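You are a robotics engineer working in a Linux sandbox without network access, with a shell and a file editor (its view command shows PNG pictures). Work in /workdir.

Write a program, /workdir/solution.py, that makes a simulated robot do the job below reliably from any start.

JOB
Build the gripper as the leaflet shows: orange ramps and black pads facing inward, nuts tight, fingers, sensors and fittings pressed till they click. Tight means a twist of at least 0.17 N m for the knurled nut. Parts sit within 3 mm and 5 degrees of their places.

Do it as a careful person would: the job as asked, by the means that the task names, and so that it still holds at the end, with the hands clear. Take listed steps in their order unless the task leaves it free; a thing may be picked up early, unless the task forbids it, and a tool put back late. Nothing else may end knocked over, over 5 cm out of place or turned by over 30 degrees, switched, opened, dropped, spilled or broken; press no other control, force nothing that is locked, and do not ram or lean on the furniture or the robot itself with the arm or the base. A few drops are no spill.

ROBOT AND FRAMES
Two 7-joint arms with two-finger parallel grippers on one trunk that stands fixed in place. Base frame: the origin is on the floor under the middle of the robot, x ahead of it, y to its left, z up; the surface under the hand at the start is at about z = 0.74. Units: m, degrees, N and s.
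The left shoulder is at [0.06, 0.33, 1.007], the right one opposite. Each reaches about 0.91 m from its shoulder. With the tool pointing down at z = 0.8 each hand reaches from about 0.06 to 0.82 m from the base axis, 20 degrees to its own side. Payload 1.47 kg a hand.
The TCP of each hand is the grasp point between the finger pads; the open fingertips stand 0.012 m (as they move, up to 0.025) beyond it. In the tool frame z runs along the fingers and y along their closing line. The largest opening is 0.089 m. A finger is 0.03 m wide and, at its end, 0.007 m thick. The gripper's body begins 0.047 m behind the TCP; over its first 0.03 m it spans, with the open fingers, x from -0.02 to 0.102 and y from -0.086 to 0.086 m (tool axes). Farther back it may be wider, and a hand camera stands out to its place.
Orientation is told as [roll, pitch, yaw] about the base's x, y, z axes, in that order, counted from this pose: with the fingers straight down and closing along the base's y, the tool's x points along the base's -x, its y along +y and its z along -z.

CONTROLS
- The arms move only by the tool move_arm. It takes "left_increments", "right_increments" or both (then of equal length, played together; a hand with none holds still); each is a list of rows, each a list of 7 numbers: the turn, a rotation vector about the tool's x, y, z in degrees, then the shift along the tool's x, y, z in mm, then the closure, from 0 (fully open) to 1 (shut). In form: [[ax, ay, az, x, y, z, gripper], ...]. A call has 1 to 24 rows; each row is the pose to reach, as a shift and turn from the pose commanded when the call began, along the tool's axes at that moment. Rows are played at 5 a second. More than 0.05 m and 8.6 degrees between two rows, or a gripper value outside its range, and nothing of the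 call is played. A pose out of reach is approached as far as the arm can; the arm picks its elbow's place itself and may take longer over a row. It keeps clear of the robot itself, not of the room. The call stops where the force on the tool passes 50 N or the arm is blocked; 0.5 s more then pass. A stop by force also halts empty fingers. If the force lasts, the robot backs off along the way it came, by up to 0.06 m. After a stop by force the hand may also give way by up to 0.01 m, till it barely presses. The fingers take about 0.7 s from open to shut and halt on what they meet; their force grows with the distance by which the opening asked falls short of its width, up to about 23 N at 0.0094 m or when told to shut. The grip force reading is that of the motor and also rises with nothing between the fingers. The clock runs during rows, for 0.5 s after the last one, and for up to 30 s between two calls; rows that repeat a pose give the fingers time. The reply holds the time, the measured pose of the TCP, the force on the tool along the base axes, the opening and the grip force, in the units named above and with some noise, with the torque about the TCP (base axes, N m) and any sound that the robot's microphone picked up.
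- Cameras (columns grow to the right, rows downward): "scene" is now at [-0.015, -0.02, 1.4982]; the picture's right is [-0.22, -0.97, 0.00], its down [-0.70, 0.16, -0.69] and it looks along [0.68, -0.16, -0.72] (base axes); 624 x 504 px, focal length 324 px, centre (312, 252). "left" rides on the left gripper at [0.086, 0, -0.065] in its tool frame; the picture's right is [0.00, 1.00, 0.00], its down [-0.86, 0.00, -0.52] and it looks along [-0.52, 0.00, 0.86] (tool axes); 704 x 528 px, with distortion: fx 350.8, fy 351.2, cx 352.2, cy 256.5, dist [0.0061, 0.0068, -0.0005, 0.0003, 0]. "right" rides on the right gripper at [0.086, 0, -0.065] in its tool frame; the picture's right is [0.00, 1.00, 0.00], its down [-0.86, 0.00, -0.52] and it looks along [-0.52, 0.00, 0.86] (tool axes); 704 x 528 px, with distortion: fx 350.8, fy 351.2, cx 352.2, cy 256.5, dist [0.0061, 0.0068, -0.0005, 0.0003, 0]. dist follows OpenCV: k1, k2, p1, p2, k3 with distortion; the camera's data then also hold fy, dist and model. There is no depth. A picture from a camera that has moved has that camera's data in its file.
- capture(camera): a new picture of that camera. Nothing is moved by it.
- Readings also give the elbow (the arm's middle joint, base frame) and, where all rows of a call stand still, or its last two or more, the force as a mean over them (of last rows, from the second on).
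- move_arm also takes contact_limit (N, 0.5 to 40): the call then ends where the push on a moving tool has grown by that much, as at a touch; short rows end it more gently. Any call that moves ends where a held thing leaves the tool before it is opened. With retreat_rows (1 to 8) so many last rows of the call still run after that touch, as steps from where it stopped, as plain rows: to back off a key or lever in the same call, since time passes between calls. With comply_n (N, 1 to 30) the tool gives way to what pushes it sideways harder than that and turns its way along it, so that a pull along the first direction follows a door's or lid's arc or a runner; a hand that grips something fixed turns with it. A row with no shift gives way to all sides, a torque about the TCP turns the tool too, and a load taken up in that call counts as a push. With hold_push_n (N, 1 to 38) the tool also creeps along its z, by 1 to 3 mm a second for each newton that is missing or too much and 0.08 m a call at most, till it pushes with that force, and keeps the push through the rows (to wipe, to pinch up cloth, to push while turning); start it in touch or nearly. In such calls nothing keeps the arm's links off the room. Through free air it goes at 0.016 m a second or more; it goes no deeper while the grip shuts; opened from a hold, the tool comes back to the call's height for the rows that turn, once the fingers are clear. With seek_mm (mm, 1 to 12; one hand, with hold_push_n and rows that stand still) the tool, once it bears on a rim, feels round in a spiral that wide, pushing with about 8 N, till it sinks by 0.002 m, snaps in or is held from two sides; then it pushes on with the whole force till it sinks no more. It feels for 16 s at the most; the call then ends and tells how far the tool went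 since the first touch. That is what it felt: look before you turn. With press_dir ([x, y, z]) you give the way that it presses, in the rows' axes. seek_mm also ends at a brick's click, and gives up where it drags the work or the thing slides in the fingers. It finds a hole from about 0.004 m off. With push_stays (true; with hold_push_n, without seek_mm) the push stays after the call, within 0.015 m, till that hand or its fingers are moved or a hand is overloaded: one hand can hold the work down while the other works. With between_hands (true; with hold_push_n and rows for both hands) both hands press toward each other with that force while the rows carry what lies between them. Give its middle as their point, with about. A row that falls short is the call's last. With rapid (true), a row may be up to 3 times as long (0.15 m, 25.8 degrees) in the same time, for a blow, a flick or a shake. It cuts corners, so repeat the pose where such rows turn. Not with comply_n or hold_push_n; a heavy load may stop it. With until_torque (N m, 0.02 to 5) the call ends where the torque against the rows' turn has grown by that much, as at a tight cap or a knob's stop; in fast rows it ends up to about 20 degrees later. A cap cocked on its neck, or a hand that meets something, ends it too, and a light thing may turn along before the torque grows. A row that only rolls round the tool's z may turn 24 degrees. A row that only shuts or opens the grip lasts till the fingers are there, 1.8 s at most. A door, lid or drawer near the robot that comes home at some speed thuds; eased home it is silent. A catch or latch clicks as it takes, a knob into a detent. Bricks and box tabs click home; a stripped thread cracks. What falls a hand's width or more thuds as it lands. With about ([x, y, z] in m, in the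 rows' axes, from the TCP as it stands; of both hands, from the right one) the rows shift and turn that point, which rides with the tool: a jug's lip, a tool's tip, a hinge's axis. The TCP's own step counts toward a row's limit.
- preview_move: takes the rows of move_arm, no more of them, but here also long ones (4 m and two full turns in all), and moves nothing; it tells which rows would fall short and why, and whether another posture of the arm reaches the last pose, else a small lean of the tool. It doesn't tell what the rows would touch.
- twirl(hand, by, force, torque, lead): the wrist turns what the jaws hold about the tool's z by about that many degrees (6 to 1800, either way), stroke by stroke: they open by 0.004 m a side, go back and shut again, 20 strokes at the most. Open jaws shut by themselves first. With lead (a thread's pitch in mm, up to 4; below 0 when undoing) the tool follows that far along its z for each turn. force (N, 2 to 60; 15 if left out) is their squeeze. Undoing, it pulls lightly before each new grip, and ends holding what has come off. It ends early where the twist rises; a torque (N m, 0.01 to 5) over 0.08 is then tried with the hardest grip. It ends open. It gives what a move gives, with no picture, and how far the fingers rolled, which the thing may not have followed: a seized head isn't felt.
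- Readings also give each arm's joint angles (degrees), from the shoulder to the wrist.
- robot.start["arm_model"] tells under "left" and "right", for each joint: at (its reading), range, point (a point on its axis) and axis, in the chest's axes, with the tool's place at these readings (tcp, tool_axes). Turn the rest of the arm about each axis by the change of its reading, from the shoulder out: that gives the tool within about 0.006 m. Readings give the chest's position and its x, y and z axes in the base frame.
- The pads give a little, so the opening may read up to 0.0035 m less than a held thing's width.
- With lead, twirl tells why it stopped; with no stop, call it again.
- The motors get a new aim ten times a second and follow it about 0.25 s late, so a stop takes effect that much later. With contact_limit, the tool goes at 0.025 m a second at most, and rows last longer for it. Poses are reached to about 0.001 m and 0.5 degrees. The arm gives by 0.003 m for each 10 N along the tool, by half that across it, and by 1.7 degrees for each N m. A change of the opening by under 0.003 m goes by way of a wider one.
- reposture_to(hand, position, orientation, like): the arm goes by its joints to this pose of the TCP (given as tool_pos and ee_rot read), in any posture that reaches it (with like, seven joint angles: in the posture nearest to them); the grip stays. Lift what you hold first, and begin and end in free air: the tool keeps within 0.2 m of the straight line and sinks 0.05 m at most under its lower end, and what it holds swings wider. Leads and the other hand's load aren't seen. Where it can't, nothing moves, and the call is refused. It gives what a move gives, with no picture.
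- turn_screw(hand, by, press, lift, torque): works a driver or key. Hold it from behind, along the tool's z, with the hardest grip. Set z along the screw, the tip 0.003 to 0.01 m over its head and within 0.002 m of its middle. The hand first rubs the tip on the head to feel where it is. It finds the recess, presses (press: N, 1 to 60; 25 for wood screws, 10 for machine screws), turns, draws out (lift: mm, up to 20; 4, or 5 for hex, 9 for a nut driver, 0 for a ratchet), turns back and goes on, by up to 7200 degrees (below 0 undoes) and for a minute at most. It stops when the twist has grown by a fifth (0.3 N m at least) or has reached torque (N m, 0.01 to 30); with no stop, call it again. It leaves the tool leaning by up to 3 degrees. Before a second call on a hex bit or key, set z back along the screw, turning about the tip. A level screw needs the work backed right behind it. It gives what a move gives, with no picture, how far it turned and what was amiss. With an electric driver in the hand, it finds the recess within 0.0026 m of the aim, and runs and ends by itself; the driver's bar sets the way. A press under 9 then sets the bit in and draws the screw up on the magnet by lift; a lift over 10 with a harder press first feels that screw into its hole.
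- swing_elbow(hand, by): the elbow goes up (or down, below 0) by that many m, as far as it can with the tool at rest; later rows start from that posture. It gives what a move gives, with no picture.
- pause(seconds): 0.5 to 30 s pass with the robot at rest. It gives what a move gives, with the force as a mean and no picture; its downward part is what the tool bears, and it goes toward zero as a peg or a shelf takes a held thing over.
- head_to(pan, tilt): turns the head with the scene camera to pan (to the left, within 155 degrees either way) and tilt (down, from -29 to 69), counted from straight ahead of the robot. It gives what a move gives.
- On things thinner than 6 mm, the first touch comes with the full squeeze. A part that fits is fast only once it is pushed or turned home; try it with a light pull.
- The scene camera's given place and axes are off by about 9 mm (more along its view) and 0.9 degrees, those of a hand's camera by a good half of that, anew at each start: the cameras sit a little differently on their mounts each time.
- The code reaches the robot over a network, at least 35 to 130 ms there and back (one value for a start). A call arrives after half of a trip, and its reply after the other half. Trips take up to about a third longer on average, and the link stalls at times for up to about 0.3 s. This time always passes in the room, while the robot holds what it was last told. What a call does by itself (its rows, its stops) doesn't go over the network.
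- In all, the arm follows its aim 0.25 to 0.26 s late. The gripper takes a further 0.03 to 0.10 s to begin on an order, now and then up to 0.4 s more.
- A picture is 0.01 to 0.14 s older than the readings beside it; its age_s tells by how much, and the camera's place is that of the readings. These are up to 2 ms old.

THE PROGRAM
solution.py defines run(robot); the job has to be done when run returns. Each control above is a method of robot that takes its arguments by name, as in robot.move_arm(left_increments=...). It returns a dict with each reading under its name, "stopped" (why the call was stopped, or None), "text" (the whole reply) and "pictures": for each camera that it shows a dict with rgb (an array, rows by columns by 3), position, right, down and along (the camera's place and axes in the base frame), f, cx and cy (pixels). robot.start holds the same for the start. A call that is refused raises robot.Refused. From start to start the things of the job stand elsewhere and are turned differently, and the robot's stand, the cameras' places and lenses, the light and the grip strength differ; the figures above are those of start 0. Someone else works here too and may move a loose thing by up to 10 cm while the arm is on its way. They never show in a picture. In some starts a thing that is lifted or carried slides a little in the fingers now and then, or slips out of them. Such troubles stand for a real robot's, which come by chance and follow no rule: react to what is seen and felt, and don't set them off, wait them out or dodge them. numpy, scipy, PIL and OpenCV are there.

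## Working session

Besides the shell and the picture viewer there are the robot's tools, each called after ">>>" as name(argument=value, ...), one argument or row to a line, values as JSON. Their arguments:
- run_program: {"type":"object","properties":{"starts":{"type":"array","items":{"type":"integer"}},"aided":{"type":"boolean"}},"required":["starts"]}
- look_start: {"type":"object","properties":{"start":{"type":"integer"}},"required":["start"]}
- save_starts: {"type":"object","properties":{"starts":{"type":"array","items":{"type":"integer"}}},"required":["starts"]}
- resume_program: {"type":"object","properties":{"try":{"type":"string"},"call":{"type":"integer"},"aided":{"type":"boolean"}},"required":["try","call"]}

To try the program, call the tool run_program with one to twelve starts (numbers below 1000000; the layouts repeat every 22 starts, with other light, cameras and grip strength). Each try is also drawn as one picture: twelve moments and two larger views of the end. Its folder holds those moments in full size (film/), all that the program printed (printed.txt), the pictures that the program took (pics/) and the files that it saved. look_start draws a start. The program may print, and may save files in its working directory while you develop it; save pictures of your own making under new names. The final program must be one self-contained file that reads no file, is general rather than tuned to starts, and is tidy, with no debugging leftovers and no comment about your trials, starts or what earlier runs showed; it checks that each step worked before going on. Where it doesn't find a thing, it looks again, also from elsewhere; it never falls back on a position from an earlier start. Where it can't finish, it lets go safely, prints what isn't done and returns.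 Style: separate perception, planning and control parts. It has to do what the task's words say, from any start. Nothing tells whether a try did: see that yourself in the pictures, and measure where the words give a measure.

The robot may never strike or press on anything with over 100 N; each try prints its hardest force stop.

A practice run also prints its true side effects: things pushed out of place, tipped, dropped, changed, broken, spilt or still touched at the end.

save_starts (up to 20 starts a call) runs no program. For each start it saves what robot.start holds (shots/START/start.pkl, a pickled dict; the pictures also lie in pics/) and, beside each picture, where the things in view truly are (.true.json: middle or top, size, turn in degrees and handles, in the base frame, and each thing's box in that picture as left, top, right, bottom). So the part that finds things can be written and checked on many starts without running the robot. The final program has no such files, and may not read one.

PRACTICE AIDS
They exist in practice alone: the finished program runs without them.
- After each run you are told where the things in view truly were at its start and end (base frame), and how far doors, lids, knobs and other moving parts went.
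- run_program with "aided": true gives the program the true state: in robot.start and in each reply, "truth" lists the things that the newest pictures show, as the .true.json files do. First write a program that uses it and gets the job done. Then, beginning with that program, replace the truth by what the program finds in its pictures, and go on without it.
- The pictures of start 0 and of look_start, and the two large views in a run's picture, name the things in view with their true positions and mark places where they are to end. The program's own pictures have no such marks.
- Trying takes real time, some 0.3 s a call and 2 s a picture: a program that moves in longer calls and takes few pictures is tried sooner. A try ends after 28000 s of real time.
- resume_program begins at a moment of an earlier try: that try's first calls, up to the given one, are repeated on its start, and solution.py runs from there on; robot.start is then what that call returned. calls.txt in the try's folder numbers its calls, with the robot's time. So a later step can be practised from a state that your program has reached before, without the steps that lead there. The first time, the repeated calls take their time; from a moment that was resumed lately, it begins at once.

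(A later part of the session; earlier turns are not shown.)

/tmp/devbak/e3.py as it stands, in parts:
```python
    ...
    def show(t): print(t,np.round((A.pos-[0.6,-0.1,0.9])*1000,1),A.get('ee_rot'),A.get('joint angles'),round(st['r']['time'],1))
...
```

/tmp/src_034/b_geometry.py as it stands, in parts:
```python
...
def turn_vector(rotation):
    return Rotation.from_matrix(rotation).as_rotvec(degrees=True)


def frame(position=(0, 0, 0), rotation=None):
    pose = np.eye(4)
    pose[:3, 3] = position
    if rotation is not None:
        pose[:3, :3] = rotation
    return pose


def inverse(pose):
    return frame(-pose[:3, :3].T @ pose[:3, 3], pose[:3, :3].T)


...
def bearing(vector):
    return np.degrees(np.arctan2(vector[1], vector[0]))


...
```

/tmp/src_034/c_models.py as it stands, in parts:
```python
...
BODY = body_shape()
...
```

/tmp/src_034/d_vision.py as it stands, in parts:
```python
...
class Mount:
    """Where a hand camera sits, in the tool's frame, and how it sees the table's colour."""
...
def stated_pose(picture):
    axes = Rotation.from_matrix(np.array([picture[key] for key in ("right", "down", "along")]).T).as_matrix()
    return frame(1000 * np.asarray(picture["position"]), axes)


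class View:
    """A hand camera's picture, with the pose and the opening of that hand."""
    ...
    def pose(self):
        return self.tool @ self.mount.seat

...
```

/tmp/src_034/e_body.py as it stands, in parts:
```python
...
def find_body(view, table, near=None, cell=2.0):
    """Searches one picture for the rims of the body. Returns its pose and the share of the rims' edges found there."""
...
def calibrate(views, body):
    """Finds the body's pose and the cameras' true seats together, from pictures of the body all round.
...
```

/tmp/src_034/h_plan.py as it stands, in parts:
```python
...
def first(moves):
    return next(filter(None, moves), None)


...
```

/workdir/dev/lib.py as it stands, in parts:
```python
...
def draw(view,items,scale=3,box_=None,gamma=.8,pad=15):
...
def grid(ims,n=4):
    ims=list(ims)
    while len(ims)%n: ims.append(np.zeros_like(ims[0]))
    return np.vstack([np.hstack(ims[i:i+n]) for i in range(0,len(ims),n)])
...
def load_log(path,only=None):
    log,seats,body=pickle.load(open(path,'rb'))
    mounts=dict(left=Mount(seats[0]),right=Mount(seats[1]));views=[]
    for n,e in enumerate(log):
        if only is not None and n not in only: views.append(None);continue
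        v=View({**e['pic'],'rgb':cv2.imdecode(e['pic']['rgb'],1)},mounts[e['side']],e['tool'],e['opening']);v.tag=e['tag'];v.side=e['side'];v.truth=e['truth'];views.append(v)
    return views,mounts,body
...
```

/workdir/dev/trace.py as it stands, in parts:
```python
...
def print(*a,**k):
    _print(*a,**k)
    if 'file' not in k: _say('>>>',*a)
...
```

>>> run_program(
  starts=[220,221,222,223,224,225,226,227,228,229,230,241],
  aided=true,
)

```text
start 220: the program ran to its end; ended at 1251 s after 483 calls; force stops 0; side effects: none; picture: runs/034_start220/film.png
truly, at the start (base frame, m): brass piston middle [0.548, 0.049, 0.752], turned -148.0 degrees; guide bar middle [0.453, -0.074, 0.751], turned -90.0 degrees; sliding jaw middle [0.486, 0.116, 0.758], turned -133.0 degrees; spacer bush middle [0.603, 0.025, 0.748], turned 13.0 degrees; sliding jaw middle [0.601, -0.232, 0.758], turned 130.0 degrees; spacer bush middle [0.704, -0.382, 0.748], turned -87.0 degrees; gripper finger middle [0.775, 0.018, 0.766], turned 63.0 degrees; knurled nut middle [0.552, -0.084, 0.748], turned 143.0 degrees; jaw sensor middle [0.593, -0.17, 0.754], turned -106.0 degrees; blue air fitting middle [0.625, 0.138, 0.753], turned -151.0 degrees; gripper finger middle [0.523, -0.165, 0.766], turned 53.0 degrees; knurled nut middle [0.741, -0.229, 0.748], turned -28.0 degrees; jaw sensor middle [0.782, -0.08, 0.754], turned -82.0 degrees; red air fitting middle [0.752, -0.156, 0.753], turned -125.0 degrees
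truly, at the end (base frame, m): guide bar middle [0.63, -0.09, 0.811], turned -90.0 degrees; sliding jaw middle [0.63, -0.12, 0.81], turned -90.0 degrees; spacer bush middle [0.63, -0.013, 0.8], turned -17.0 degrees; gripper finger middle [0.63, -0.121, 0.841], turned -90.0 degrees; knurled nut middle [0.63, -0.166, 0.822], turned 159.0 degrees; jaw sensor middle [0.59, -0.034, 0.798], turned -90.0 degrees; blue air fitting middle [0.59, -0.071, 0.797], turned -106.0 degrees; gripper finger middle [0.63, -0.058, 0.841], turned 90.0 degrees; knurled nut middle [0.63, -0.014, 0.822], turned -47.0 degrees; jaw sensor middle [0.59, -0.146, 0.798], turned -90.0 degrees; red air fitting middle [0.59, -0.109, 0.797], turned -124.0 degrees; brown fuse plug middle [0.485, -0.52, 0.753], turned -90.0 degrees; red fuse plug middle [0.55, -0.52, 0.753], turned -90.0 degrees; yellow fuse plug middle [0.55, -0.46, 0.753], turned -90.0 degrees; retaining bar middle [0.485, -0.71, 0.761], turned -90.0 degrees; orange relay middle [0.62, -0.52, 0.76], turned -90.0 degrees
right bush: the right hand was held up: stopped in row 10 (right hand): the held thing left the tool; the commanded pose is now the measured one
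right finger: the right hand was held up: stopped in row 12 (right hand): the held thing left the tool; the commanded pose is now the measured one
The gripper is built.
real 1828 cpu 123

start 221: the program ran to its end; ended at 646 s after 264 calls; force stops 0; side effects: none; picture: runs/034_start221/film.png
truly, at the start (base frame, m): brass piston middle [0.616, 0.082, 0.752], turned 30.0 degrees; guide bar middle [0.523, -0.011, 0.757], turned -90.0 degrees; sliding jaw middle [0.754, 0.125, 0.758], turned -105.0 degrees; spacer bush middle [0.554, 0.182, 0.748], turned -11.0 degrees; sliding jaw middle [0.562, -0.157, 0.758], turned -142.0 degrees; spacer bush middle [0.71, 0.139, 0.748], turned -170.0 degrees; gripper finger middle [0.818, -0.01, 0.766], turned 168.0 degrees; knurled nut middle [0.65, 0.242, 0.748], turned -133.0 degrees; jaw sensor middle [0.505, 0.103, 0.754], turned -64.0 degrees; blue air fitting middle [0.504, 0.146, 0.753], turned -148.0 degrees; gripper finger middle [0.674, -0.139, 0.766], turned -87.0 degrees; knurled nut middle [0.832, -0.186, 0.748], turned -30.0 degrees; jaw sensor middle [0.587, -0.012, 0.754], turned -36.0 degrees; red air fitting middle [0.584, 0.032, 0.753], turned -178.0 degrees; yellow fuse plug middle [0.6, -0.36, 0.753], turned -90.0 degrees; brown fuse plug middle [0.535, -0.42, 0.753], turned -90.0 degrees
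truly, at the end (base frame, m): brass piston middle [0.616, 0.082, 0.752], turned 30.0 degrees; guide bar middle [0.523, -0.011, 0.757], turned -90.0 degrees; sliding jaw middle [0.754, 0.125, 0.758], turned -105.0 degrees; spacer bush middle [0.554, 0.182, 0.748], turned -11.0 degrees; sliding jaw middle [0.562, -0.157, 0.758], turned -142.0 degrees; spacer bush middle [0.71, 0.139, 0.748], turned -170.0 degrees; gripper finger middle [0.818, -0.01, 0.766], turned 168.0 degrees; knurled nut middle [0.65, 0.242, 0.748], turned -133.0 degrees; jaw sensor middle [0.505, 0.103, 0.754], turned -64.0 degrees; blue air fitting middle [0.504, 0.146, 0.753], turned -148.0 degrees; gripper finger middle [0.674, -0.139, 0.766], turned -87.0 degrees; knurled nut middle [0.832, -0.186, 0.748], turned -30.0 degrees; jaw sensor middle [0.587, -0.012, 0.754], turned -36.0 degrees; red air fitting middle [0.584, 0.032, 0.753], turned -178.0 degrees; retaining bar middle [0.535, -0.61, 0.761], turned -90.0 degrees; brown fuse plug middle [0.535, -0.42, 0.753], turned -90.0 degrees
piston: the pictures of the body don't agree
piston: the gripper's body isn't in sight
piston: the gripper's body isn't in sight
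piston: the gripper's body isn't in sight
piston: the gripper's body isn't in sight
piston: the gripper's body isn't in sight
piston: the gripper's body isn't in sight
piston: the gripper's body isn't in sight
piston: the gripper's body isn't in sight
piston: the gripper's body isn't in sight
piston: the gripper's body isn't in sight
piston: the gripper's body isn't in sight
piston: the gripper's body isn't in sight
piston: the gripper's body isn't in sight
Not done: piston, left jaw, right jaw, left bush, right bush, guide bar, left nut, right nut, blue fitting, red fitting, left sensor, right sensor, left finger, right finger
real 885 cpu 92

start 222: the program ran to its end; ended at 1094 s after 420 calls; force stops 0; side effects: none; picture: runs/034_start222/film.png
truly, at the start (base frame, m): brass piston middle [0.696, -0.133, 0.752], turned -156.0 degrees; guide bar middle [0.487, -0.064, 0.757], turned -99.0 degrees; sliding jaw middle [0.697, -0.045, 0.758], turned -163.0 degrees; spacer bush middle [0.614, 0.029, 0.748], turned 122.0 degrees; sliding jaw middle [0.681, -0.386, 0.758], turned 28.0 degrees; spacer bush middle [0.774, 0.031, 0.748], turned -25.0 degrees; gripper finger middle [0.819, 0.135, 0.766], turned 48.0 degrees; knurled nut middle [0.476, 0.123, 0.748], turned -34.0 degrees; jaw sensor middle [0.651, -0.281, 0.754], turned 136.0 degrees; blue air fitting middle [0.59, 0.111, 0.753], turned 8.0 degrees; gripper finger middle [0.544, -0.286, 0.766], turned 40.0 degrees; knurled nut middle [0.451, -0.275, 0.748], turned -80.0 degrees; jaw sensor middle [0.555, -0.185, 0.754], turned 73.0 degrees; red air fitting middle [0.682, 0.08, 0.753], turned -84.0 degrees; yellow fuse plug middle [0.55, -0.46, 0.753], turned -90.0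 degrees; blue relay middle [0.62, -0.46, 0.76], turned -90.0 degrees
truly, at the end (base frame, m): guide bar middle [0.63, -0.091, 0.811], turned -90.0 degrees; gripper finger middle [0.63, -0.12, 0.841], turned -90.0 degrees; knurled nut middle [0.63, -0.014, 0.822], turned -90.0 degrees; jaw sensor middle [0.59, -0.034, 0.798], turned 90.0 degrees; blue air fitting middle [0.59, -0.071, 0.797], turned 13.0 degrees; gripper finger middle [0.63, -0.059, 0.841], turned 90.0 degrees; knurled nut middle [0.63, -0.166, 0.822], turned -90.0 degrees; jaw sensor middle [0.59, -0.146, 0.798], turned -90.0 degrees; red air fitting middle [0.59, -0.109, 0.797], turned -40.0 degrees; brown fuse plug middle [0.485, -0.52, 0.753], turned -90.0 degrees; red fuse plug middle [0.55, -0.52, 0.753], turned -90.0 degrees; yellow fuse plug middle [0.55, -0.46, 0.753], turned -90.0 degrees; retaining bar middle [0.485, -0.71, 0.761], turned -90.0 degrees; orange relay middle [0.62, -0.52, 0.76], turned -90.0 degrees; blue relay middle [0.62, -0.46, 0.76], turned -90.0 degrees; orange relay middle [0.695, -0.52, 0.76], turned -90.0 degrees
blue fitting: the left hand was held up: stopped in row 11 (left hand): the held thing left the tool; the commanded pose is now the measured one
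The gripper is built.
real 1563 cpu 51

start 223: the program ran to its end; ended at 1194 s after 407 calls; force stops 0; side effects: none; picture: runs/034_start223/film.png
truly, at the start (base frame, m): brass piston middle [0.464, 0.105, 0.752], turned -66.0 degrees; guide bar middle [0.526, 0.003, 0.743], turned -88.0 degrees; sliding jaw middle [0.51, 0.167, 0.758], turned -103.0 degrees; spacer bush middle [0.699, -0.178, 0.748], turned 8.0 degrees; sliding jaw middle [0.67, -0.102, 0.758], turned -127.0 degrees; spacer bush middle [0.731, -0.014, 0.748], turned 63.0 degrees; gripper finger middle [0.706, 0.084, 0.766], turned -48.0 degrees; knurled nut middle [0.611, -0.093, 0.748], turned 171.0 degrees; jaw sensor middle [0.595, 0.146, 0.754], turned 132.0 degrees; blue air fitting middle [0.459, 0.226, 0.753], turned -165.0 degrees; gripper finger middle [0.588, -0.217, 0.766], turned -1.0 degrees; knurled nut middle [0.723, -0.069, 0.748], turned 64.0 degrees; jaw sensor middle [0.729, 0.028, 0.754], turned 122.0 degrees; red air fitting middle [0.591, -0.179, 0.753], turned 53.0 degrees; yellow fuse plug middle [0.55, -0.36, 0.753], turned -90.0 degrees; brown fuse plug middle [0.485, -0.42, 0.753], turned -90.0 degrees
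truly, at the end (base frame, m): guide bar middle [0.63, 0.009, 0.811], turned -90.0 degrees; gripper finger middle [0.63, -0.022, 0.841], turned -90.0 degrees; knurled nut middle [0.63, 0.086, 0.822], turned -152.0 degrees; jaw sensor middle [0.59, -0.046, 0.798], turned 90.0 degrees; gripper finger middle [0.63, 0.041, 0.841], turned 90.0 degrees; knurled nut middle [0.63, -0.066, 0.822], turned 107.0 degrees; red air fitting middle [0.59, -0.009, 0.797], turned -52.0 degrees; retaining bar middle [0.485, -0.61, 0.761], turned -90.0 degrees; brown fuse plug middle [0.485, -0.42, 0.753], turned -90.0 degrees; red fuse plug middle [0.55, -0.42, 0.753], turned -90.0 degrees; orange relay middle [0.62, -0.42, 0.76], turned -90.0 degrees; yellow fuse plug middle [0.55, -0.36, 0.753], turned -90.0 degrees; blue relay middle [0.62, -0.36, 0.76], turned -90.0 degrees; orange relay middle [0.695, -0.42, 0.76], turned -90.0 degrees; battery cover middle [0.685, 0.7, 0.749], turned -90.0 degrees; green encoder battery middle [0.73, 0.54, 0.752], turned -90.0 degrees
The gripper is built.
real 1701 cpu 123

start 224: the program ran to its end; ended at 1248 s after 486 calls; force stops 0; side effects: none; picture: runs/034_start224/film.png
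truly, at the start (base frame, m): brass piston middle [0.572, 0.096, 0.752], turned -179.0 degrees; guide bar middle [0.484, -0.081, 0.757], turned -92.0 degrees; sliding jaw middle [0.566, -0.152, 0.758], turned -114.0 degrees; spacer bush middle [0.678, 0.098, 0.748], turned 149.0 degrees; sliding jaw middle [0.762, -0.052, 0.758], turned -43.0 degrees; spacer bush middle [0.571, -0.288, 0.748], turned 154.0 degrees; gripper finger middle [0.558, 0.192, 0.766], turned 90.0 degrees; knurled nut middle [0.757, 0.152, 0.748], turned 48.0 degrees; jaw sensor middle [0.71, 0.004, 0.754], turned 114.0 degrees; blue air fitting middle [0.648, -0.164, 0.753], turned 88.0 degrees; gripper finger middle [0.773, -0.26, 0.766], turned 122.0 degrees; knurled nut middle [0.496, -0.282, 0.748], turned 37.0 degrees; jaw sensor middle [0.532, -0.055, 0.754], turned 25.0 degrees; red air fitting middle [0.589, -0.197, 0.753], turned 125.0 degrees; yellow fuse plug middle [0.55, -0.41, 0.753], turned -90.0 degrees; blue relay middle [0.62, -0.41, 0.76], turned -90.0 degrees
truly, at the end (base frame, m): brass piston middle [0.63, -0.041, 0.804], turned -179.0 degrees; guide bar middle [0.63, -0.041, 0.811], turned -90.0 degrees; sliding jaw middle [0.63, -0.069, 0.81], turned -90.0 degrees; gripper finger middle [0.63, -0.01, 0.841], turned 89.0 degrees; knurled nut middle [0.63, -0.116, 0.822], turned -66.0 degrees; jaw sensor middle [0.59, 0.016, 0.798], turned 90.0 degrees; blue air fitting middle [0.59, -0.021, 0.797], turned 163.0 degrees; gripper finger middle [0.63, -0.07, 0.841], turned -90.0 degrees; knurled nut middle [0.63, 0.036, 0.822], turned 61.0 degrees; jaw sensor middle [0.59, -0.096, 0.798], turned -91.0 degrees; red air fitting middle [0.59, -0.059, 0.797], turned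 95.0 degrees; retaining bar middle [0.485, -0.66, 0.761], turned -90.0 degrees; brown fuse plug middle [0.485, -0.47, 0.753], turned -90.0 degrees; red fuse plug middle [0.55, -0.47, 0.753], turned -90.0 degrees; yellow fuse plug middle [0.55, -0.41, 0.753], turned -90.0 degrees; orange relay middle [0.62, -0.47, 0.76], turned -90.0 degrees
piston: the part isn't where it was
right nut: the fingers met something on their way to the part
The gripper is built.
real 1725 cpu 89

start 225: the program ran to its end; ended at 969 s after 338 calls; force stops 0; side effects: none; picture: runs/034_start225/film.png
truly, at the start (base frame, m): brass piston middle [0.496, 0.109, 0.752], turned 5.0 degrees; guide bar middle [0.488, -0.063, 0.757], turned -82.0 degrees; sliding jaw middle [0.756, 0.031, 0.758], turned 105.0 degrees; spacer bush middle [0.667, 0.142, 0.748], turned 2.0 degrees; sliding jaw middle [0.754, -0.292, 0.758], turned 78.0 degrees; spacer bush middle [0.723, -0.183, 0.748], turned 22.0 degrees; gripper finger middle [0.666, 0.082, 0.766], turned -112.0 degrees; knurled nut middle [0.496, 0.062, 0.748], turned -121.0 degrees; jaw sensor middle [0.719, -0.115, 0.754], turned 132.0 degrees; blue air fitting middle [0.71, -0.052, 0.753], turned 148.0 degrees; gripper finger middle [0.412, -0.042, 0.766], turned 174.0 degrees; knurled nut middle [0.59, -0.309, 0.748], turned -44.0 degrees; jaw sensor middle [0.588, -0.251, 0.754], turned 161.0 degrees; red air fitting middle [0.662, -0.206, 0.753], turned 89.0 degrees; retaining bar middle [0.485, -0.66, 0.761], turned -90.0 degrees; brown fuse plug middle [0.485, -0.47, 0.753], turned -90.0 degrees
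truly, at the end (base frame, m): guide bar middle [0.63, -0.04, 0.811], turned -90.0 degrees; spacer bush middle [0.63, 0.036, 0.8], turned -27.0 degrees; gripper finger middle [0.63, -0.07, 0.841], turned -90.0 degrees; knurled nut middle [0.63, 0.036, 0.822], turned -133.0 degrees; jaw sensor middle [0.59, -0.096, 0.798], turned 90.0 degrees; blue air fitting middle [0.59, -0.021, 0.797], turned 134.0 degrees; gripper finger middle [0.63, -0.01, 0.841], turned 90.0 degrees; knurled nut middle [0.63, -0.116, 0.822], turned -44.0 degrees; jaw sensor middle [0.59, 0.016, 0.798], turned 90.0 degrees; red air fitting middle [0.59, -0.059, 0.797], turned 59.0 degrees; retaining bar middle [0.485, -0.66, 0.761], turned -90.0 degrees; brown fuse plug middle [0.485, -0.47, 0.753], turned -90.0 degrees; red fuse plug middle [0.55, -0.47, 0.753], turned -90.0 degrees; yellow fuse plug middle [0.55, -0.41, 0.753], turned -90.0 degrees; orange relay middle [0.62, -0.47, 0.76], turned -90.0 degrees; blue relay middle [0.62, -0.41, 0.76], turned -90.0 degrees
The gripper is built.
real 1451 cpu 52

start 226: the program ran to its end; ended at 1483 s after 581 calls; force stops 0; side effects: none; picture: runs/034_start226/film.png
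truly, at the start (base frame, m): brass piston middle [0.69, 0.201, 0.752], turned -153.0 degrees; guide bar middle [0.48, 0.01, 0.757], turned -90.0 degrees; sliding jaw middle [0.535, 0.136, 0.758], turned 131.0 degrees; spacer bush middle [0.649, -0.165, 0.748], turned 107.0 degrees; sliding jaw middle [0.553, -0.247, 0.758], turned 39.0 degrees; spacer bush middle [0.715, -0.039, 0.748], turned 179.0 degrees; gripper finger middle [0.529, 0.045, 0.766], turned 107.0 degrees; knurled nut middle [0.596, 0.116, 0.748], turned 31.0 degrees; jaw sensor middle [0.717, 0.121, 0.754], turned 20.0 degrees; blue air fitting middle [0.67, -0.113, 0.753], turned -167.0 degrees; gripper finger middle [0.589, -0.099, 0.766], turned 108.0 degrees; knurled nut middle [0.777, -0.291, 0.748], turned -64.0 degrees; jaw sensor middle [0.637, 0.186, 0.754], turned -103.0 degrees; red air fitting middle [0.684, -0.171, 0.753], turned 86.0 degrees
truly, at the end (base frame, m): guide bar middle [0.63, 0.01, 0.811], turned -90.0 degrees; gripper finger middle [0.63, -0.02, 0.841], turned -90.0 degrees; knurled nut middle [0.63, 0.086, 0.822], turned 7.0 degrees; gripper finger middle [0.63, 0.041, 0.841], turned 90.0 degrees; knurled nut middle [0.63, -0.066, 0.822], turned 16.0 degrees; retaining bar middle [0.485, -0.61, 0.761], turned -90.0 degrees; brown fuse plug middle [0.485, -0.42, 0.753], turned -90.0 degrees; red fuse plug middle [0.55, -0.42, 0.753], turned -90.0 degrees; orange relay middle [0.62, -0.42, 0.76], turned -90.0 degrees; yellow fuse plug middle [0.55, -0.36, 0.753], turned -90.0 degrees; blue relay middle [0.62, -0.36, 0.76], turned -90.0 degrees; orange relay middle [0.695, -0.42, 0.76], turned -90.0 degrees; battery cover middle [0.685, 0.7, 0.749], turned -90.0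 degrees; green encoder battery middle [0.73, 0.54, 0.752], turned -90.0 degrees; blue relay middle [0.695, -0.36, 0.76], turned -90.0 degrees; brass thumb nut middle [0.815, 0.5, 0.748], turned -90.0 degrees
right jaw: the right hand was held up: stopped in row 8 (right hand): the held thing left the tool; the commanded pose is now the measured one
right jaw: the part isn't where it was
left bush: the fingers met something on their way to the part
guide bar: the fingers met something on their way to the part
The gripper is built.
real 2044 cpu 144

start 227: the program ran to its end; ended at 1195 s after 447 calls; force stops 0; side effects: none; picture: runs/034_start227/film.png
truly, at the start (base frame, m): brass piston middle [0.476, 0.085, 0.752], turned 53.0 degrees; guide bar middle [0.478, -0.128, 0.757], turned -99.0 degrees; sliding jaw middle [0.683, 0.008, 0.758], turned 23.0 degrees; spacer bush middle [0.678, -0.05, 0.748], turned -141.0 degrees; sliding jaw middle [0.526, -0.357, 0.758], turned 57.0 degrees; spacer bush middle [0.55, -0.224, 0.748], turned -173.0 degrees; gripper finger middle [0.75, -0.122, 0.766], turned -70.0 degrees; knurled nut middle [0.462, 0.024, 0.748], turned -131.0 degrees; jaw sensor middle [0.547, -0.112, 0.754], turned -86.0 degrees; blue air fitting middle [0.508, 0.038, 0.753], turned 49.0 degrees; gripper finger middle [0.742, -0.332, 0.766], turned -166.0 degrees; knurled nut middle [0.701, -0.141, 0.748], turned 100.0 degrees; jaw sensor middle [0.689, -0.302, 0.754], turned 63.0 degrees; red air fitting middle [0.501, -0.255, 0.753], turned 40.0 degrees
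truly, at the end (base frame, m): brass piston middle [0.63, -0.14, 0.804], turned 23.0 degrees; guide bar middle [0.629, -0.14, 0.811], turned -90.0 degrees; spacer bush middle [0.63, -0.065, 0.8], turned -174.0 degrees; gripper finger middle [0.63, -0.17, 0.841], turned -90.0 degrees; knurled nut middle [0.63, -0.216, 0.822], turned 174.0 degrees; jaw sensor middle [0.59, -0.196, 0.798], turned -90.0 degrees; blue air fitting middle [0.59, -0.121, 0.797], turned -12.0 degrees; gripper finger middle [0.63, -0.11, 0.841], turned 90.0 degrees; knurled nut middle [0.63, -0.064, 0.822], turned 126.0 degrees; jaw sensor middle [0.59, -0.084, 0.798], turned 90.0 degrees; red air fitting middle [0.59, -0.159, 0.797], turned 10.0 degrees; brown fuse plug middle [0.485, -0.57, 0.753], turned -90.0 degrees; red fuse plug middle [0.55, -0.57, 0.753], turned -90.0 degrees; yellow fuse plug middle [0.55, -0.51, 0.753], turned -90.0 degrees; orange relay middle [0.62, -0.57, 0.76], turned -90.0 degrees; blue relay middle [0.62, -0.51, 0.76], turned -90.0 degrees
left jaw: the right hand was held up: stopped in row 18 (right hand): the held thing left the tool; the commanded pose is now the measured one
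left bush: the fingers didn't close on the part
The gripper is built.
real 1693 cpu 86

start 228: the program ran to its end; ended at 979 s after 359 calls; force stops 0; side effects: none; picture: runs/034_start228/film.png
truly, at the start (base frame, m): brass piston middle [0.471, 0.032, 0.752], turned -71.0 degrees; guide bar middle [0.489, -0.099, 0.757], turned -91.0 degrees; sliding jaw middle [0.571, 0.035, 0.758], turned -5.0 degrees; spacer bush middle [0.72, -0.032, 0.748], turned -101.0 degrees; sliding jaw middle [0.483, -0.246, 0.758], turned -13.0 degrees; spacer bush middle [0.596, -0.279, 0.748], turned 65.0 degrees; gripper finger middle [0.542, 0.079, 0.766], turned -160.0 degrees; knurled nut middle [0.724, 0.104, 0.748], turned 174.0 degrees; jaw sensor middle [0.73, -0.18, 0.754], turned -67.0 degrees; blue air fitting middle [0.627, 0.044, 0.753], turned 0.0 degrees; gripper finger middle [0.692, -0.078, 0.766], turned -100.0 degrees; knurled nut middle [0.683, -0.21, 0.748], turned -106.0 degrees; jaw sensor middle [0.698, 0.028, 0.754], turned 137.0 degrees; red air fitting middle [0.659, -0.269, 0.753], turned 163.0 degrees; yellow fuse plug middle [0.55, -0.46, 0.753], turned -90.0 degrees
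truly, at the end (base frame, m): brass piston middle [0.63, -0.09, 0.804], turned -86.0 degrees; guide bar middle [0.63, -0.091, 0.811], turned -90.0 degrees; sliding jaw middle [0.63, -0.12, 0.81], turned -90.0 degrees; gripper finger middle [0.63, -0.059, 0.841], turned 90.0 degrees; knurled nut middle [0.63, -0.166, 0.822], turned 147.0 degrees; jaw sensor middle [0.59, -0.034, 0.798], turned -90.0 degrees; blue air fitting middle [0.59, -0.071, 0.797], turned -75.0 degrees; gripper finger middle [0.63, -0.121, 0.841], turned -90.0 degrees; knurled nut middle [0.63, -0.014, 0.822], turned -81.0 degrees; jaw sensor middle [0.59, -0.146, 0.798], turned 90.0 degrees; red air fitting middle [0.59, -0.109, 0.797], turned 132.0 degrees; brown fuse plug middle [0.485, -0.52, 0.753], turned -90.0 degrees; red fuse plug middle [0.55, -0.52, 0.753], turned -90.0 degrees; yellow fuse plug middle [0.55, -0.46, 0.753], turned -90.0 degrees; retaining bar middle [0.485, -0.71, 0.761], turned -90.0 degrees; orange relay middle [0.62, -0.52, 0.76], turned -90.0 degrees
The gripper is built.
real 1484 cpu 67

start 229: the program ran to its end; ended at 1106 s after 367 calls; force stops 0; side effects: none; picture: runs/034_start229/film.png
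truly, at the start (base frame, m): brass piston middle [0.523, -0.264, 0.752], turned -114.0 degrees; guide bar middle [0.484, -0.031, 0.757], turned -90.0 degrees; sliding jaw middle [0.434, 0.124, 0.758], turned 169.0 degrees; spacer bush middle [0.707, 0.075, 0.748], turned 19.0 degrees; sliding jaw middle [0.598, -0.292, 0.758], turned -32.0 degrees; spacer bush middle [0.67, -0.348, 0.748], turned 79.0 degrees; gripper finger middle [0.585, 0.1, 0.766], turned 79.0 degrees; knurled nut middle [0.5, 0.119, 0.748], turned -99.0 degrees; jaw sensor middle [0.539, 0.05, 0.754], turned 153.0 degrees; blue air fitting middle [0.662, 0.188, 0.753], turned 148.0 degrees; gripper finger middle [0.732, -0.061, 0.766], turned -147.0 degrees; knurled nut middle [0.66, -0.168, 0.748], turned -106.0 degrees; jaw sensor middle [0.69, -0.089, 0.754], turned -162.0 degrees; red air fitting middle [0.589, -0.134, 0.753], turned -21.0 degrees; yellow fuse plug middle [0.55, -0.41, 0.753], turned -90.0 degrees; blue relay middle [0.62, -0.41, 0.76], turned -90.0 degrees
truly, at the end (base frame, m): brass piston middle [0.63, -0.041, 0.804], turned -99.0 degrees; guide bar middle [0.63, -0.04, 0.811], turned -90.0 degrees; sliding jaw middle [0.63, -0.069, 0.81], turned -90.0 degrees; sliding jaw middle [0.63, -0.01, 0.81], turned 90.0 degrees; gripper finger middle [0.63, -0.009, 0.841], turned 90.0 degrees; knurled nut middle [0.63, 0.036, 0.822], turned -120.0 degrees; jaw sensor middle [0.59, 0.016, 0.798], turned 90.0 degrees; blue air fitting middle [0.59, -0.021, 0.797], turned 177.0 degrees; gripper finger middle [0.63, -0.071, 0.841], turned -90.0 degrees; knurled nut middle [0.63, -0.116, 0.822], turned -43.0 degrees; jaw sensor middle [0.59, -0.096, 0.798], turned -91.0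 degrees; red air fitting middle [0.59, -0.059, 0.797], turned 114.0 degrees; brown fuse plug middle [0.485, -0.47, 0.753], turned -90.0 degrees; retaining bar middle [0.485, -0.66, 0.761], turned -90.0 degrees; red fuse plug middle [0.55, -0.47, 0.753], turned -90.0 degrees; yellow fuse plug middle [0.55, -0.41, 0.753], turned -90.0 degrees
The gripper is built.
real 1639 cpu 121

start 230: the program ran to its end; ended at 1170 s after 447 calls; force stops 1, the hardest at 50 N; side effects: none; picture: runs/034_start230/film.png
truly, at the start (base frame, m): brass piston middle [0.666, 0.023, 0.752], turned 25.0 degrees; guide bar middle [0.473, -0.068, 0.757], turned -86.0 degrees; sliding jaw middle [0.76, -0.108, 0.758], turned 145.0 degrees; spacer bush middle [0.695, -0.19, 0.748], turned -175.0 degrees; sliding jaw middle [0.535, -0.039, 0.758], turned -13.0 degrees; spacer bush middle [0.561, 0.105, 0.748], turned 123.0 degrees; gripper finger middle [0.541, -0.132, 0.766], turned -52.0 degrees; knurled nut middle [0.554, 0.048, 0.748], turned 179.0 degrees; jaw sensor middle [0.763, -0.014, 0.754], turned -27.0 degrees; blue air fitting middle [0.524, 0.131, 0.753], turned 173.0 degrees; gripper finger middle [0.711, -0.231, 0.766], turned -166.0 degrees; knurled nut middle [0.746, -0.175, 0.748], turned -116.0 degrees; jaw sensor middle [0.634, 0.131, 0.754], turned 128.0 degrees; red air fitting middle [0.719, -0.351, 0.753], turned 146.0 degrees; yellow fuse plug middle [0.55, -0.46, 0.753], turned -90.0 degrees; blue relay middle [0.62, -0.46, 0.76], turned -90.0 degrees
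truly, at the end (base frame, m): guide bar middle [0.629, -0.091, 0.811], turned -90.0 degrees; gripper finger middle [0.63, -0.12, 0.841], turned -89.0 degrees; knurled nut middle [0.63, -0.014, 0.822], turned 131.0 degrees; jaw sensor middle [0.59, -0.146, 0.798], turned 90.0 degrees; blue air fitting middle [0.59, -0.071, 0.797], turned 98.0 degrees; gripper finger middle [0.63, -0.059, 0.841], turned 90.0 degrees; knurled nut middle [0.63, -0.166, 0.822], turned -139.0 degrees; jaw sensor middle [0.59, -0.034, 0.798], turned 90.0 degrees; red air fitting middle [0.59, -0.109, 0.797], turned 131.0 degrees; brown fuse plug middle [0.485, -0.52, 0.753], turned -90.0 degrees; red fuse plug middle [0.55, -0.52, 0.753], turned -90.0 degrees; yellow fuse plug middle [0.55, -0.46, 0.753], turned -90.0 degrees; retaining bar middle [0.485, -0.71, 0.761], turned -90.0 degrees; orange relay middle [0.62, -0.52, 0.76], turned -90.0 degrees; blue relay middle [0.62, -0.46, 0.76], turned -90.0 degrees; orange relay middle [0.695, -0.52, 0.76], turned -90.0 degrees
piston: the right hand was held up: stopped in row 17 (right hand): the force on the tool passed its limit at 50 N (the readings are from after the stop); the commanded pose is now the measured one
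right jaw: the fingers didn't close on the part
The gripper is built.
real 1683 cpu 84

start 241: the program ran to its end; ended at 1178 s after 438 calls; force stops 0; side effects: none; picture: runs/034_start241/film.png
truly, at the start (base frame, m): brass piston middle [0.629, 0.066, 0.752], turned -172.0 degrees; guide bar middle [0.478, -0.066, 0.757], turned -87.0 degrees; sliding jaw middle [0.682, 0.161, 0.758], turned -89.0 degrees; spacer bush middle [0.533, 0.166, 0.748], turned 7.0 degrees; sliding jaw middle [0.536, -0.087, 0.758], turned -24.0 degrees; spacer bush middle [0.735, -0.112, 0.748], turned 136.0 degrees; gripper finger middle [0.454, 0.054, 0.766], turned 100.0 degrees; knurled nut middle [0.739, 0.146, 0.748], turned 72.0 degrees; jaw sensor middle [0.674, 0.079, 0.754], turned -127.0 degrees; blue air fitting middle [0.502, 0.221, 0.753], turned -24.0 degrees; gripper finger middle [0.693, -0.127, 0.766], turned -95.0 degrees; knurled nut middle [0.655, -0.26, 0.748], turned 56.0 degrees; jaw sensor middle [0.561, -0.279, 0.754], turned 107.0 degrees; red air fitting middle [0.769, 0.026, 0.753], turned 40.0 degrees
truly, at the end (base frame, m): guide bar middle [0.63, -0.041, 0.811], turned -90.0 degrees; gripper finger middle [0.63, -0.01, 0.841], turned 90.0 degrees; knurled nut middle [0.63, -0.116, 0.822], turned -25.0 degrees; jaw sensor middle [0.59, -0.096, 0.798], turned 90.0 degrees; blue air fitting middle [0.59, -0.021, 0.797], turned 6.0 degrees; gripper finger middle [0.63, -0.071, 0.841], turned -90.0 degrees; knurled nut middle [0.63, 0.036, 0.822], turned 59.0 degrees; jaw sensor middle [0.59, 0.016, 0.798], turned 91.0 degrees; brown fuse plug middle [0.485, -0.47, 0.753], turned -90.0 degrees; retaining bar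 middle [0.485, -0.66, 0.761], turned -90.0 degrees; red fuse plug middle [0.55, -0.47, 0.753], turned -90.0 degrees; yellow fuse plug middle [0.55, -0.41, 0.753], turned -90.0 degrees; orange relay middle [0.62, -0.47, 0.76], turned -90.0 degrees; blue relay middle [0.62, -0.41, 0.76], turned -90.0 degrees; orange relay middle [0.695, -0.47, 0.76], turned -90.0 degrees; battery cover middle [0.685, 0.65, 0.749], turned -90.0 degrees
left nut: the fingers didn't close on the part
The gripper is built.
real 1665 cpu 90
```

```bash
cd /workdir; head -12 runs/034_start221/trace.txt | cut -c1-250; echo; head -24 runs/034_start230/trace.txt | cut -c1-330; cat > /tmp/v.py <<'EOF'
exec(open('/workdir/dev/lib.py').read())
views,mounts,body=load_log('/workdir/runs/034_start221/log.pkl',range(0,26))
vs=[v for v in views if v]
for i,v in enumerate(vs): print(i,v.side,v.tool[:3,3],v.rgb.mean((0,1)))
cv2.imwrite('/tmp/show.png',grid([cv2.resize(v.rgb[...,::-1],(440,330)) for v in [vs[i] for i in (0,1,2,3,4,5,6,7,20,21,22,23)]],4))
EOF
python /tmp/v.py
```

```text
   4.7      l reposture_to {} F[-0.3  0.6 -0.8] w88.7 g0.0  
   9.5      r reposture_to {} F[-0.4 -0.2  0. ] w88.9 g0.1  
  44.1      r reposture_to {} F[-0.1  0.9  0.1] w88.9 g0.2  
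  69.2 >>> piston: the pictures of the body don't agree
  77.9      l reposture_to {} F[-0.3  0.1 -0.2] w88.7 g0.0  
  91.1      r reposture_to {} F[ 0.1 -0.3  0.1] w88.9 g0.1  
 104.4      l reposture_to {} F[ 0.7 -1.  -1.1] w88.7 g0.1  
 113.5 >>> piston: the gripper's body isn't in sight
 121.8      r reposture_to {} F[-0.6 -0.1  0.4] w88.9 g0.2  
 135.2      r reposture_to {} F[-0.2 -0.4 -0.3] w88.9 g0.1  
 148.4      l reposture_to {} F[ 0.  -0.3 -0.4] w88.7 g0.0  
 157.5 >>> piston: the gripper's body isn't in sight

   4.4      l reposture_to {} F[-0.2 -0.2  0.3] w88.7 g0.0  
   8.9      r reposture_to {} F[-0.1  0.  -0.3] w88.9 g0.1  
  44.8      r reposture_to {} F[-0.6  1.2  0.5] w88.9 g0.2  
  70.1    seated #18 piston n7 None
  70.1 MAP 16 views (to #18) body [629.98 -90.2  739.91] 0.03: 14/14 [] filled 0
  70.1 MOVE piston: right piston at [ 35.71 113.25  11.4 ] up1.00 w22/32 lean0 u0 way st625/546 roll-7/1 -> seat
  95.0      l reposture_to {} F[-0.5  0.1  0.5] w88.7 g0.1  
  99.0      r move_arm {} F[-0.6  0.9 -0.7] w35.3 g0.1 stopped in row 17 (right hand): the force on the tool passed its limit at 50 N (the readings are from after the stop) {'stops so far': '1, the hardest at 50 N'}
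  99.0 >>> piston: the right hand was held up: stopped in row 17 (right hand): the force on the tool passed its limit at 50 N (the readings are from after the stop); the commanded pose is now the measured one
 100.6      r move_arm {} F[-0.1 -0.6  0.2] w32.3 g0.1  {'stops so far': '1, the hardest at 50 N'}
 104.8      r move_arm {} F[ 0.8 -0.1  0.4] w32.3 g0.0  {'stops so far': '1, the hardest at 50 N'}
 106.6      r reposture_to {} F[0.  0.3 0. ] w32.3 g0.0  {'stops so far': '1, the hardest at 50 N'}
 111.6      l move_arm {} F[-0.7 -0.4  0.4] w88.7 g0.2  {'stops so far': '1, the hardest at 50 N'}
 112.4      l move_arm {} F[-0.4 -0.2 -0.4] w88.7 g0.0  {'stops so far': '1, the hardest at 50 N'}
 114.5      l move_arm {} F[ 0.1 -0.1 -0.5] w88.7 g0.0  {'stops so far': '1, the hardest at 50 N'}
 117.3      l move_arm {} F[ 0.9 -0.4 -0.2] w88.7 g0.1  {'stops so far': '1, the hardest at 50 N'}
 119.8      l move_arm {} F[-0.4  1.  -0.4] w88.7 g0.0  {'stops so far': '1, the hardest at 50 N'}
 123.5      l move_arm {} F[-0.2 -0.1 -0.5] w88.7 g0.0  {'stops so far': '1, the hardest at 50 N'}
 125.5      l move_arm {} F[-0.3 -0.6 -0.2] w88.7 g0.0  {'stops so far': '1, the hardest at 50 N'}
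 128.0      l move_arm {} F[ 0.5 -0.3  0.3] w88.7 g0.0  {'stops so far': '1, the hardest at 50 N'}
 130.9      l move_arm {} F[-0.6  0.3  0. ] w88.7 g0.0  {'stops so far': '1, the hardest at 50 N'}
 132.4      l move_arm {} F[ 1.1  0.  -0.4] w88.7 g0.0  {'stops so far': '1, the hardest at 50 N'}
 136.6      l move_arm {} F[ 0.3  0.2 -0.1] w88.7 g0.0  {'stops so far': '1, the hardest at 50 N'}
 139.4      l reposture_to {} F[0.1 0.9 0. ] w88.7 g0.0  {'stops so far': '1, the hardest at 50 N'}
0 left [ 447.   292.3 1049.1] [89.33 92.2  86.45]
1 right [ 439.5 -145.3 1029.8] [78.08 83.9  74.43]
2 right [497.  -79.5 997.3] [70.57 77.64 69.09]
3 right [ 482.3 -106.3  960.1] [81.22 87.78 78.26]
4 right [556.4  26.7 919.8] [85.44 94.21 86.94]
5 right [ 536.8 -178.4  959. ] [70.81 76.99 68.07]
6 right [580.6 -22.3 901.6] [75.41 83.65 77.2 ]
7 right [ 676.3 -106.9  940.3] [73.19 81.36 73.11]
8 right [586.1  22.4 911.7] [71.82 78.28 70.98]
9 right [570.1  56.8 905.6] [78.4  87.04 80.43]
10 right [ 593.8 -154.9  944.3] [78.72 85.41 76.21]
11 left [481.5 151.1 960.7] [84.93 90.63 83.67]
12 left [560.9  20.9 918.7] [87.72 96.29 91.38]
13 left [532.7 220.1 955.8] [86.19 89.86 82.72]
14 left [578.5  65.7 900.8] [75.68 84.97 80.95]
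15 left [674.  149.  941.3] [84.9  90.73 83.99]
16 left [585.3  21.7 913.1] [64.04 70.33 65.71]
17 left [567.3 -21.3 901.5] [76.4  85.33 80.21]
18 left [591.  200.1 942.2] [76.51 84.51 77.09]
19 right [ 504.5  -82.2 1000.9] [79.04 86.93 77.6 ]
20 left [499.3 121.  996.7] [85.9  91.75 85.91]
21 right [ 479.9 -329.6 1000.1] [75.9  82.8  72.44]
22 right [402.  -79.9 999.4] [75.86 81.5  72.5 ]
23 right [ 500.8  -78.  1000.4] [77.44 85.14 75.91]
24 left [ 502.   117.7 1000.3] [91.49 97.71 91.55]
25 right [ 481.2 -329.7  998.9] [81.64 89.03 77.98]
```

View /tmp/show.png

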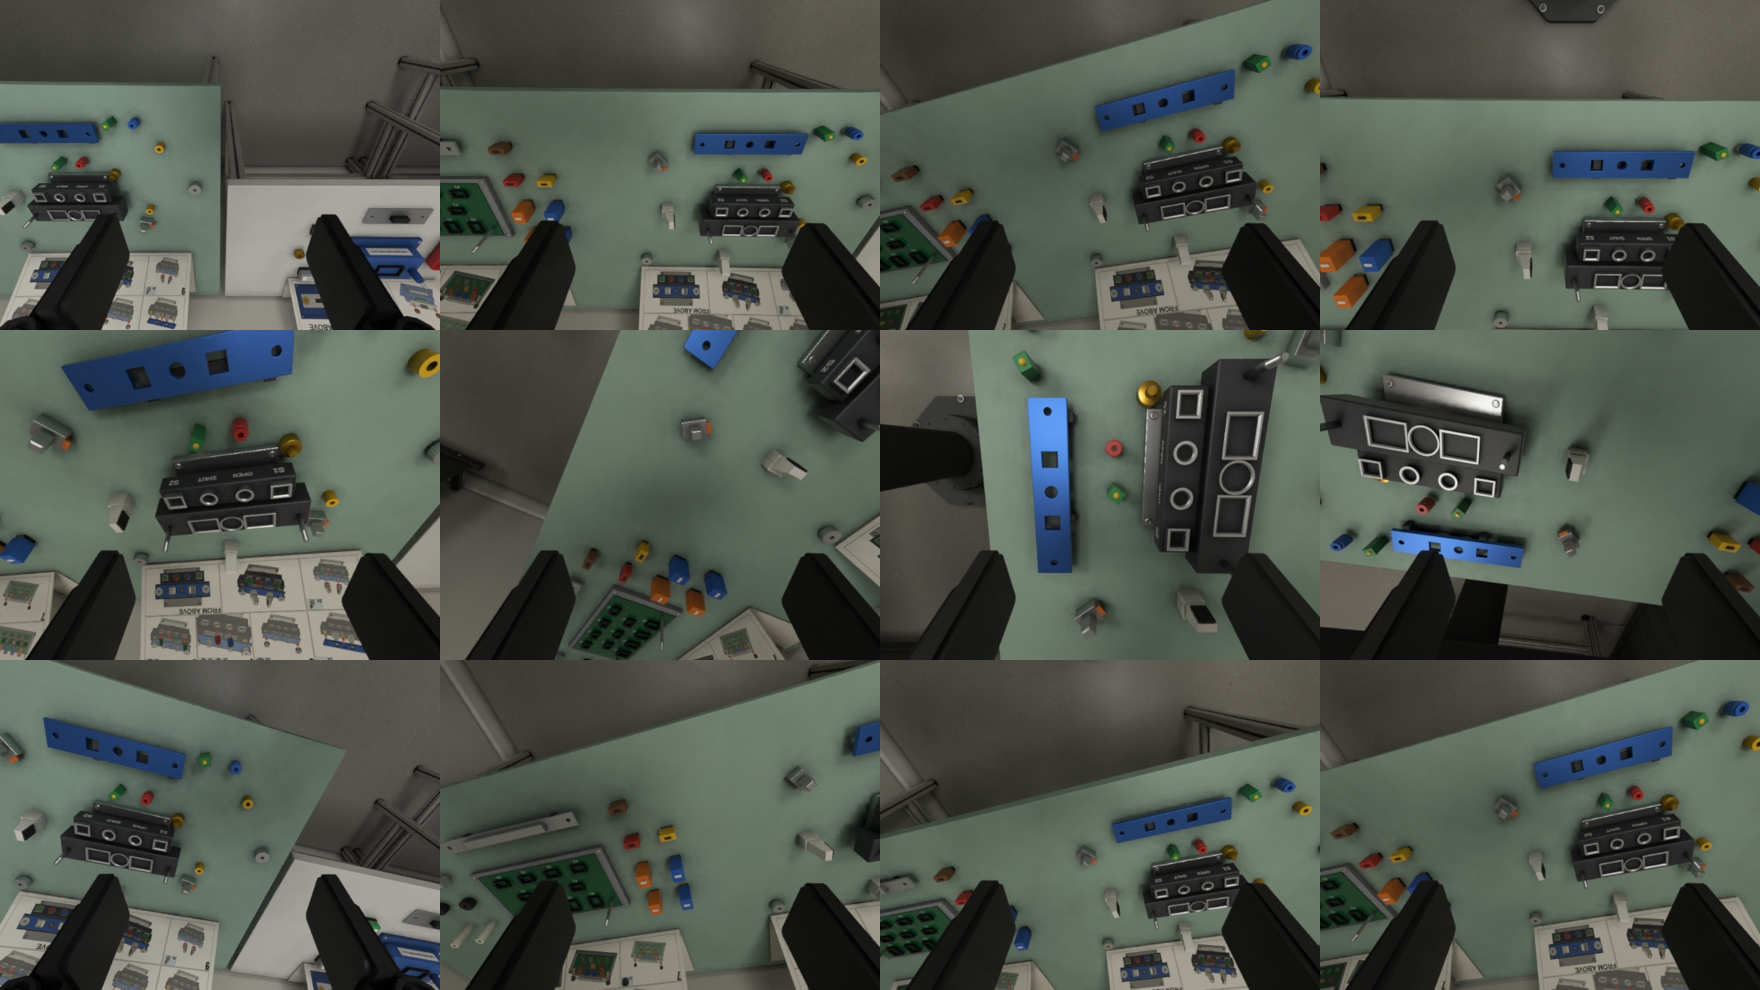

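```bash
cd /workdir && cat > /tmp/v.py <<'EOF'
exec(open('/workdir/dev/lib.py').read())
run=sys.argv[1]
log,seats,_=pickle.load(open(f'/workdir/runs/{run}/log.pkl','rb'))
views,mounts,body=load_log(f'/workdir/runs/{run}/log.pkl',range(0,23))
for e in log[:2]:
    st=inverse(e['tool'])@stated_pose(e['pic']);print(e['side'],'final-stated',(inverse(st)@mounts[e['side']].seat)[:3,3],turn_vector((inverse(st)@mounts[e['side']].seat)[:3,:3]));mounts[e['side']].seat=st
    print({k:v for k,v in e['pic'].items() if k!='rgb'})
views=[View({**e['pic'],'rgb':cv2.imdecode(e['pic']['rgb'],1)},mounts[e['side']],e['tool'],e['opening']) for e in log[:23]]
B,s=find_body(views[2],740);print(B[:3,3],bearing(B[:,0]),s)
for i,v in enumerate(views[3:19]):
    p,s=find_body(v,B[2,3],near=B);print(i+3,p[:3,3],round(bearing(p[:,0]),1),round(s,2))
B2,ok=calibrate(views[3:19],B);print(B2[:3,3],bearing(B2[:,0]),ok.values())
EOF
python /tmp/v.py 034_start221
```

```text
left final-stated [-59.15 -61.69   4.08] [-28.58  19.71  13.8 ]
{'position': array([0.36, 0.29, 1.11]), 'right': array([ 0.,  1., -0.]), 'down': array([ 0.86, -0.  ,  0.52]), 'along': array([ 0.52, -0.  , -0.86]), 'f': 350.8, 'cx': 352.2, 'cy': 256.5, 'fy': 351.2, 'dist': array([ 0.01,  0.01, -0.  ,  0.  ,  0.  ]), 'model': 'radial', 'age_s': 0.035}
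right final-stated [-127.33   -8.81  -71.05] [-7.16 29.18  0.17]
{'position': array([ 0.35, -0.14,  1.09]), 'right': array([ 0.,  1., -0.]), 'down': array([ 0.86, -0.  ,  0.52]), 'along': array([ 0.52, -0.  , -0.86]), 'f': 350.8, 'cx': 352.2, 'cy': 256.5, 'fy': 351.2, 'dist': array([ 0.01,  0.01, -0.  ,  0.  ,  0.  ]), 'model': 'radial', 'age_s': 0.013}
[593.7   21.97 758.89] 179.37099446746595 0.4721018970012665
3 [675.76  18.85 759.02] 178.6 0.26
4 [666.    21.62 755.7 ] 179.3 0.52
5 [602.54  22.09 760.69] 179.9 0.11
6 [609.45  12.76 760.54] 179.7 0.48
7 [610.09   2.81 756.56] 179.4 0.52
8 [555.59  -7.39 749.26] 178.6 0.16
9 [591.86   2.29 759.37] 179.5 0.46
10 [670.22  -5.13 758.58] 179.5 0.49
11 [666.87  11.61 751.41] -179.6 0.2
12 [674.7    7.9  743.73] 179.9 0.52
13 [595.94 120.69 749.62] 179.3 0.12
14 [536.65  -7.85 761.61] -179.7 0.25
15 [681.89  10.51 744.61] 179.8 0.56
16 [568.88   0.41 761.6 ] 179.9 0.26
17 [679.05  10.19 745.21] 179.5 0.54
18 [675.29  21.15 748.37] 179.4 0.36
[629.09   0.89 828.69] -172.6424331277548 dict_values([0, 0])
```

```bash
cd /workdir && cat > dev/first.py <<'EOF'
exec(open('/workdir/dev/lib.py').read())
def first_views(run,n=19):
    log,seats,body=pickle.load(open(f'/workdir/runs/{run}/log.pkl','rb'))
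    mounts={e['side']:Mount(inverse(e['tool'])@stated_pose(e['pic'])) for e in log[:2]}
    return [View({**e['pic'],'rgb':cv2.imdecode(e['pic']['rgb'],1)},mounts[e['side']],e['tool'],e['opening']) for e in log[:n]],body
EOF
cat > /tmp/v.py <<'EOF'
exec(open('/workdir/dev/first.py').read())
views,_=first_views('034_start221',27)
_f=fit_edges
def fit_edges(shape,vs,rel,*a,**k):
    r=_f(shape,vs,rel,*a,**k);g=vs[0].pose@rel(0*r[0],vs[0]);p=vs[0].pose@rel(r[0],vs[0]);print('    guess',g[:3,3],round(bearing(g[:,0])),'->',p[:3,3],round(bearing(p[:,0]),1),round(r[1],2));return r
ims=[]
for i in (2,19,20,22,23):
    B,s=find_body(views[i],740);print(i,B[:3,3],bearing(B[:,0]),s);ims.append(draw(views[i],[(BODY,B)],450,pad=40))
    ims.append(draw(views[i],[(BODY,frame((680,10,740)))],450,pad=40))
cv2.imwrite('/tmp/show.png',grid([cv2.resize(i,(450,450)) for i in ims[:8]],4))
EOF
python /tmp/v.py
```

```text
    guess [606.  28. 740.] 180 -> [593.7   21.97 758.89] 179.4 0.47
    guess [606.  28. 740.] 0 -> [602.21  25.36 741.04] -0.4 0.18
    guess [668. -34. 740.] -90 -> [660.83 -37.53 749.02] -91.4 0.3
    guess [668. -34. 740.] 90 -> [669.71 -37.   744.1 ] 89.0 0.19
    guess [934. 202. 740.] -60 -> [934.53 201.41 741.2 ] -60.7 0.21
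    guess [934. 202. 740.] 120 -> [933.62 203.23 741.02] 115.4 0.13
2 [593.7   21.97 758.89] 179.37099446746595 0.4721018970012665
    guess [606.  28. 740.] 180 -> [592.    21.58 760.7 ] 179.3 0.58
    guess [606.  28. 740.] 0 -> [600.56  30.54 746.03] -0.2 0.21
    guess [668. -34. 740.] -90 -> [662.57 -37.1  747.31] -91.4 0.29
    guess [668. -34. 740.] 90 -> [669.24 -36.13 739.13] 88.7 0.2
    guess [696. 136. 740.] 100 -> [695.32 132.82 743.96] 100.1 0.18
    guess [696. 136. 740.] -80 -> [696.6  135.75 740.69] -80.9 0.09
19 [592.    21.58 760.7 ] 179.26176158358285 0.5760586261749268
    guess [596.   8. 740.] 180 -> [595.08   7.89 744.48] 179.9 0.48
    guess [596.   8. 740.] 0 -> [594.08   5.47 742.85] -0.1 0.19
    guess [678.   6. 740.] 0 -> [676.16   7.07 742.79] -0.2 0.97
    guess [678.   6. 740.] 180 -> [674.21   7.69 744.49] 179.9 0.57
    guess [684.   6. 740.] -175 -> [674.68   7.51 744.02] -180.0 0.57
    guess [684.   6. 740.] 5 -> [676.53   6.93 742.38] -0.1 0.97
20 [676.53   6.93 742.38] -0.12545417880867207 0.9694752097129822
    guess [574.  14. 740.] 0 -> [582.39  19.54 728.71] -0.4 0.28
    guess [574.  14. 740.] 180 -> [567.32  13.2  746.25] -176.8 0.22
    guess [686.  26. 740.] 115 -> [684.68  27.83 740.85] 118.6 0.36
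    guess [686.  26. 740.] -65 -> [686.51  24.98 740.95] -65.8 0.33
    guess [574.  14. 740.] 180 -> [567.32  13.2  746.25] -176.8 0.22
    guess [574.  14. 740.] 0 -> [582.39  19.54 728.71] -0.4 0.28
22 [582.39  19.54 728.71] -0.39779555432253816 0.2826557755470276
    guess [606.  28. 740.] 180 -> [592.57  21.39 760.04] 179.4 0.49
    guess [606.  28. 740.] 0 -> [600.92  24.94 744.14] -0.3 0.19
    guess [668. -34. 740.] -90 -> [661.55 -37.75 748.17] -91.4 0.31
    guess [668. -34. 740.] 90 -> [669.25 -36.67 738.98] 88.5 0.2
    guess [906. 186. 740.] -60 -> [906.56 184.89 738.31] -60.6 0.17
    guess [906. 186. 740.] 120 -> [904.88 188.79 740.29] 116.0 0.09
23 [592.57  21.39 760.04] 179.35479788642073 0.48791104555130005
```

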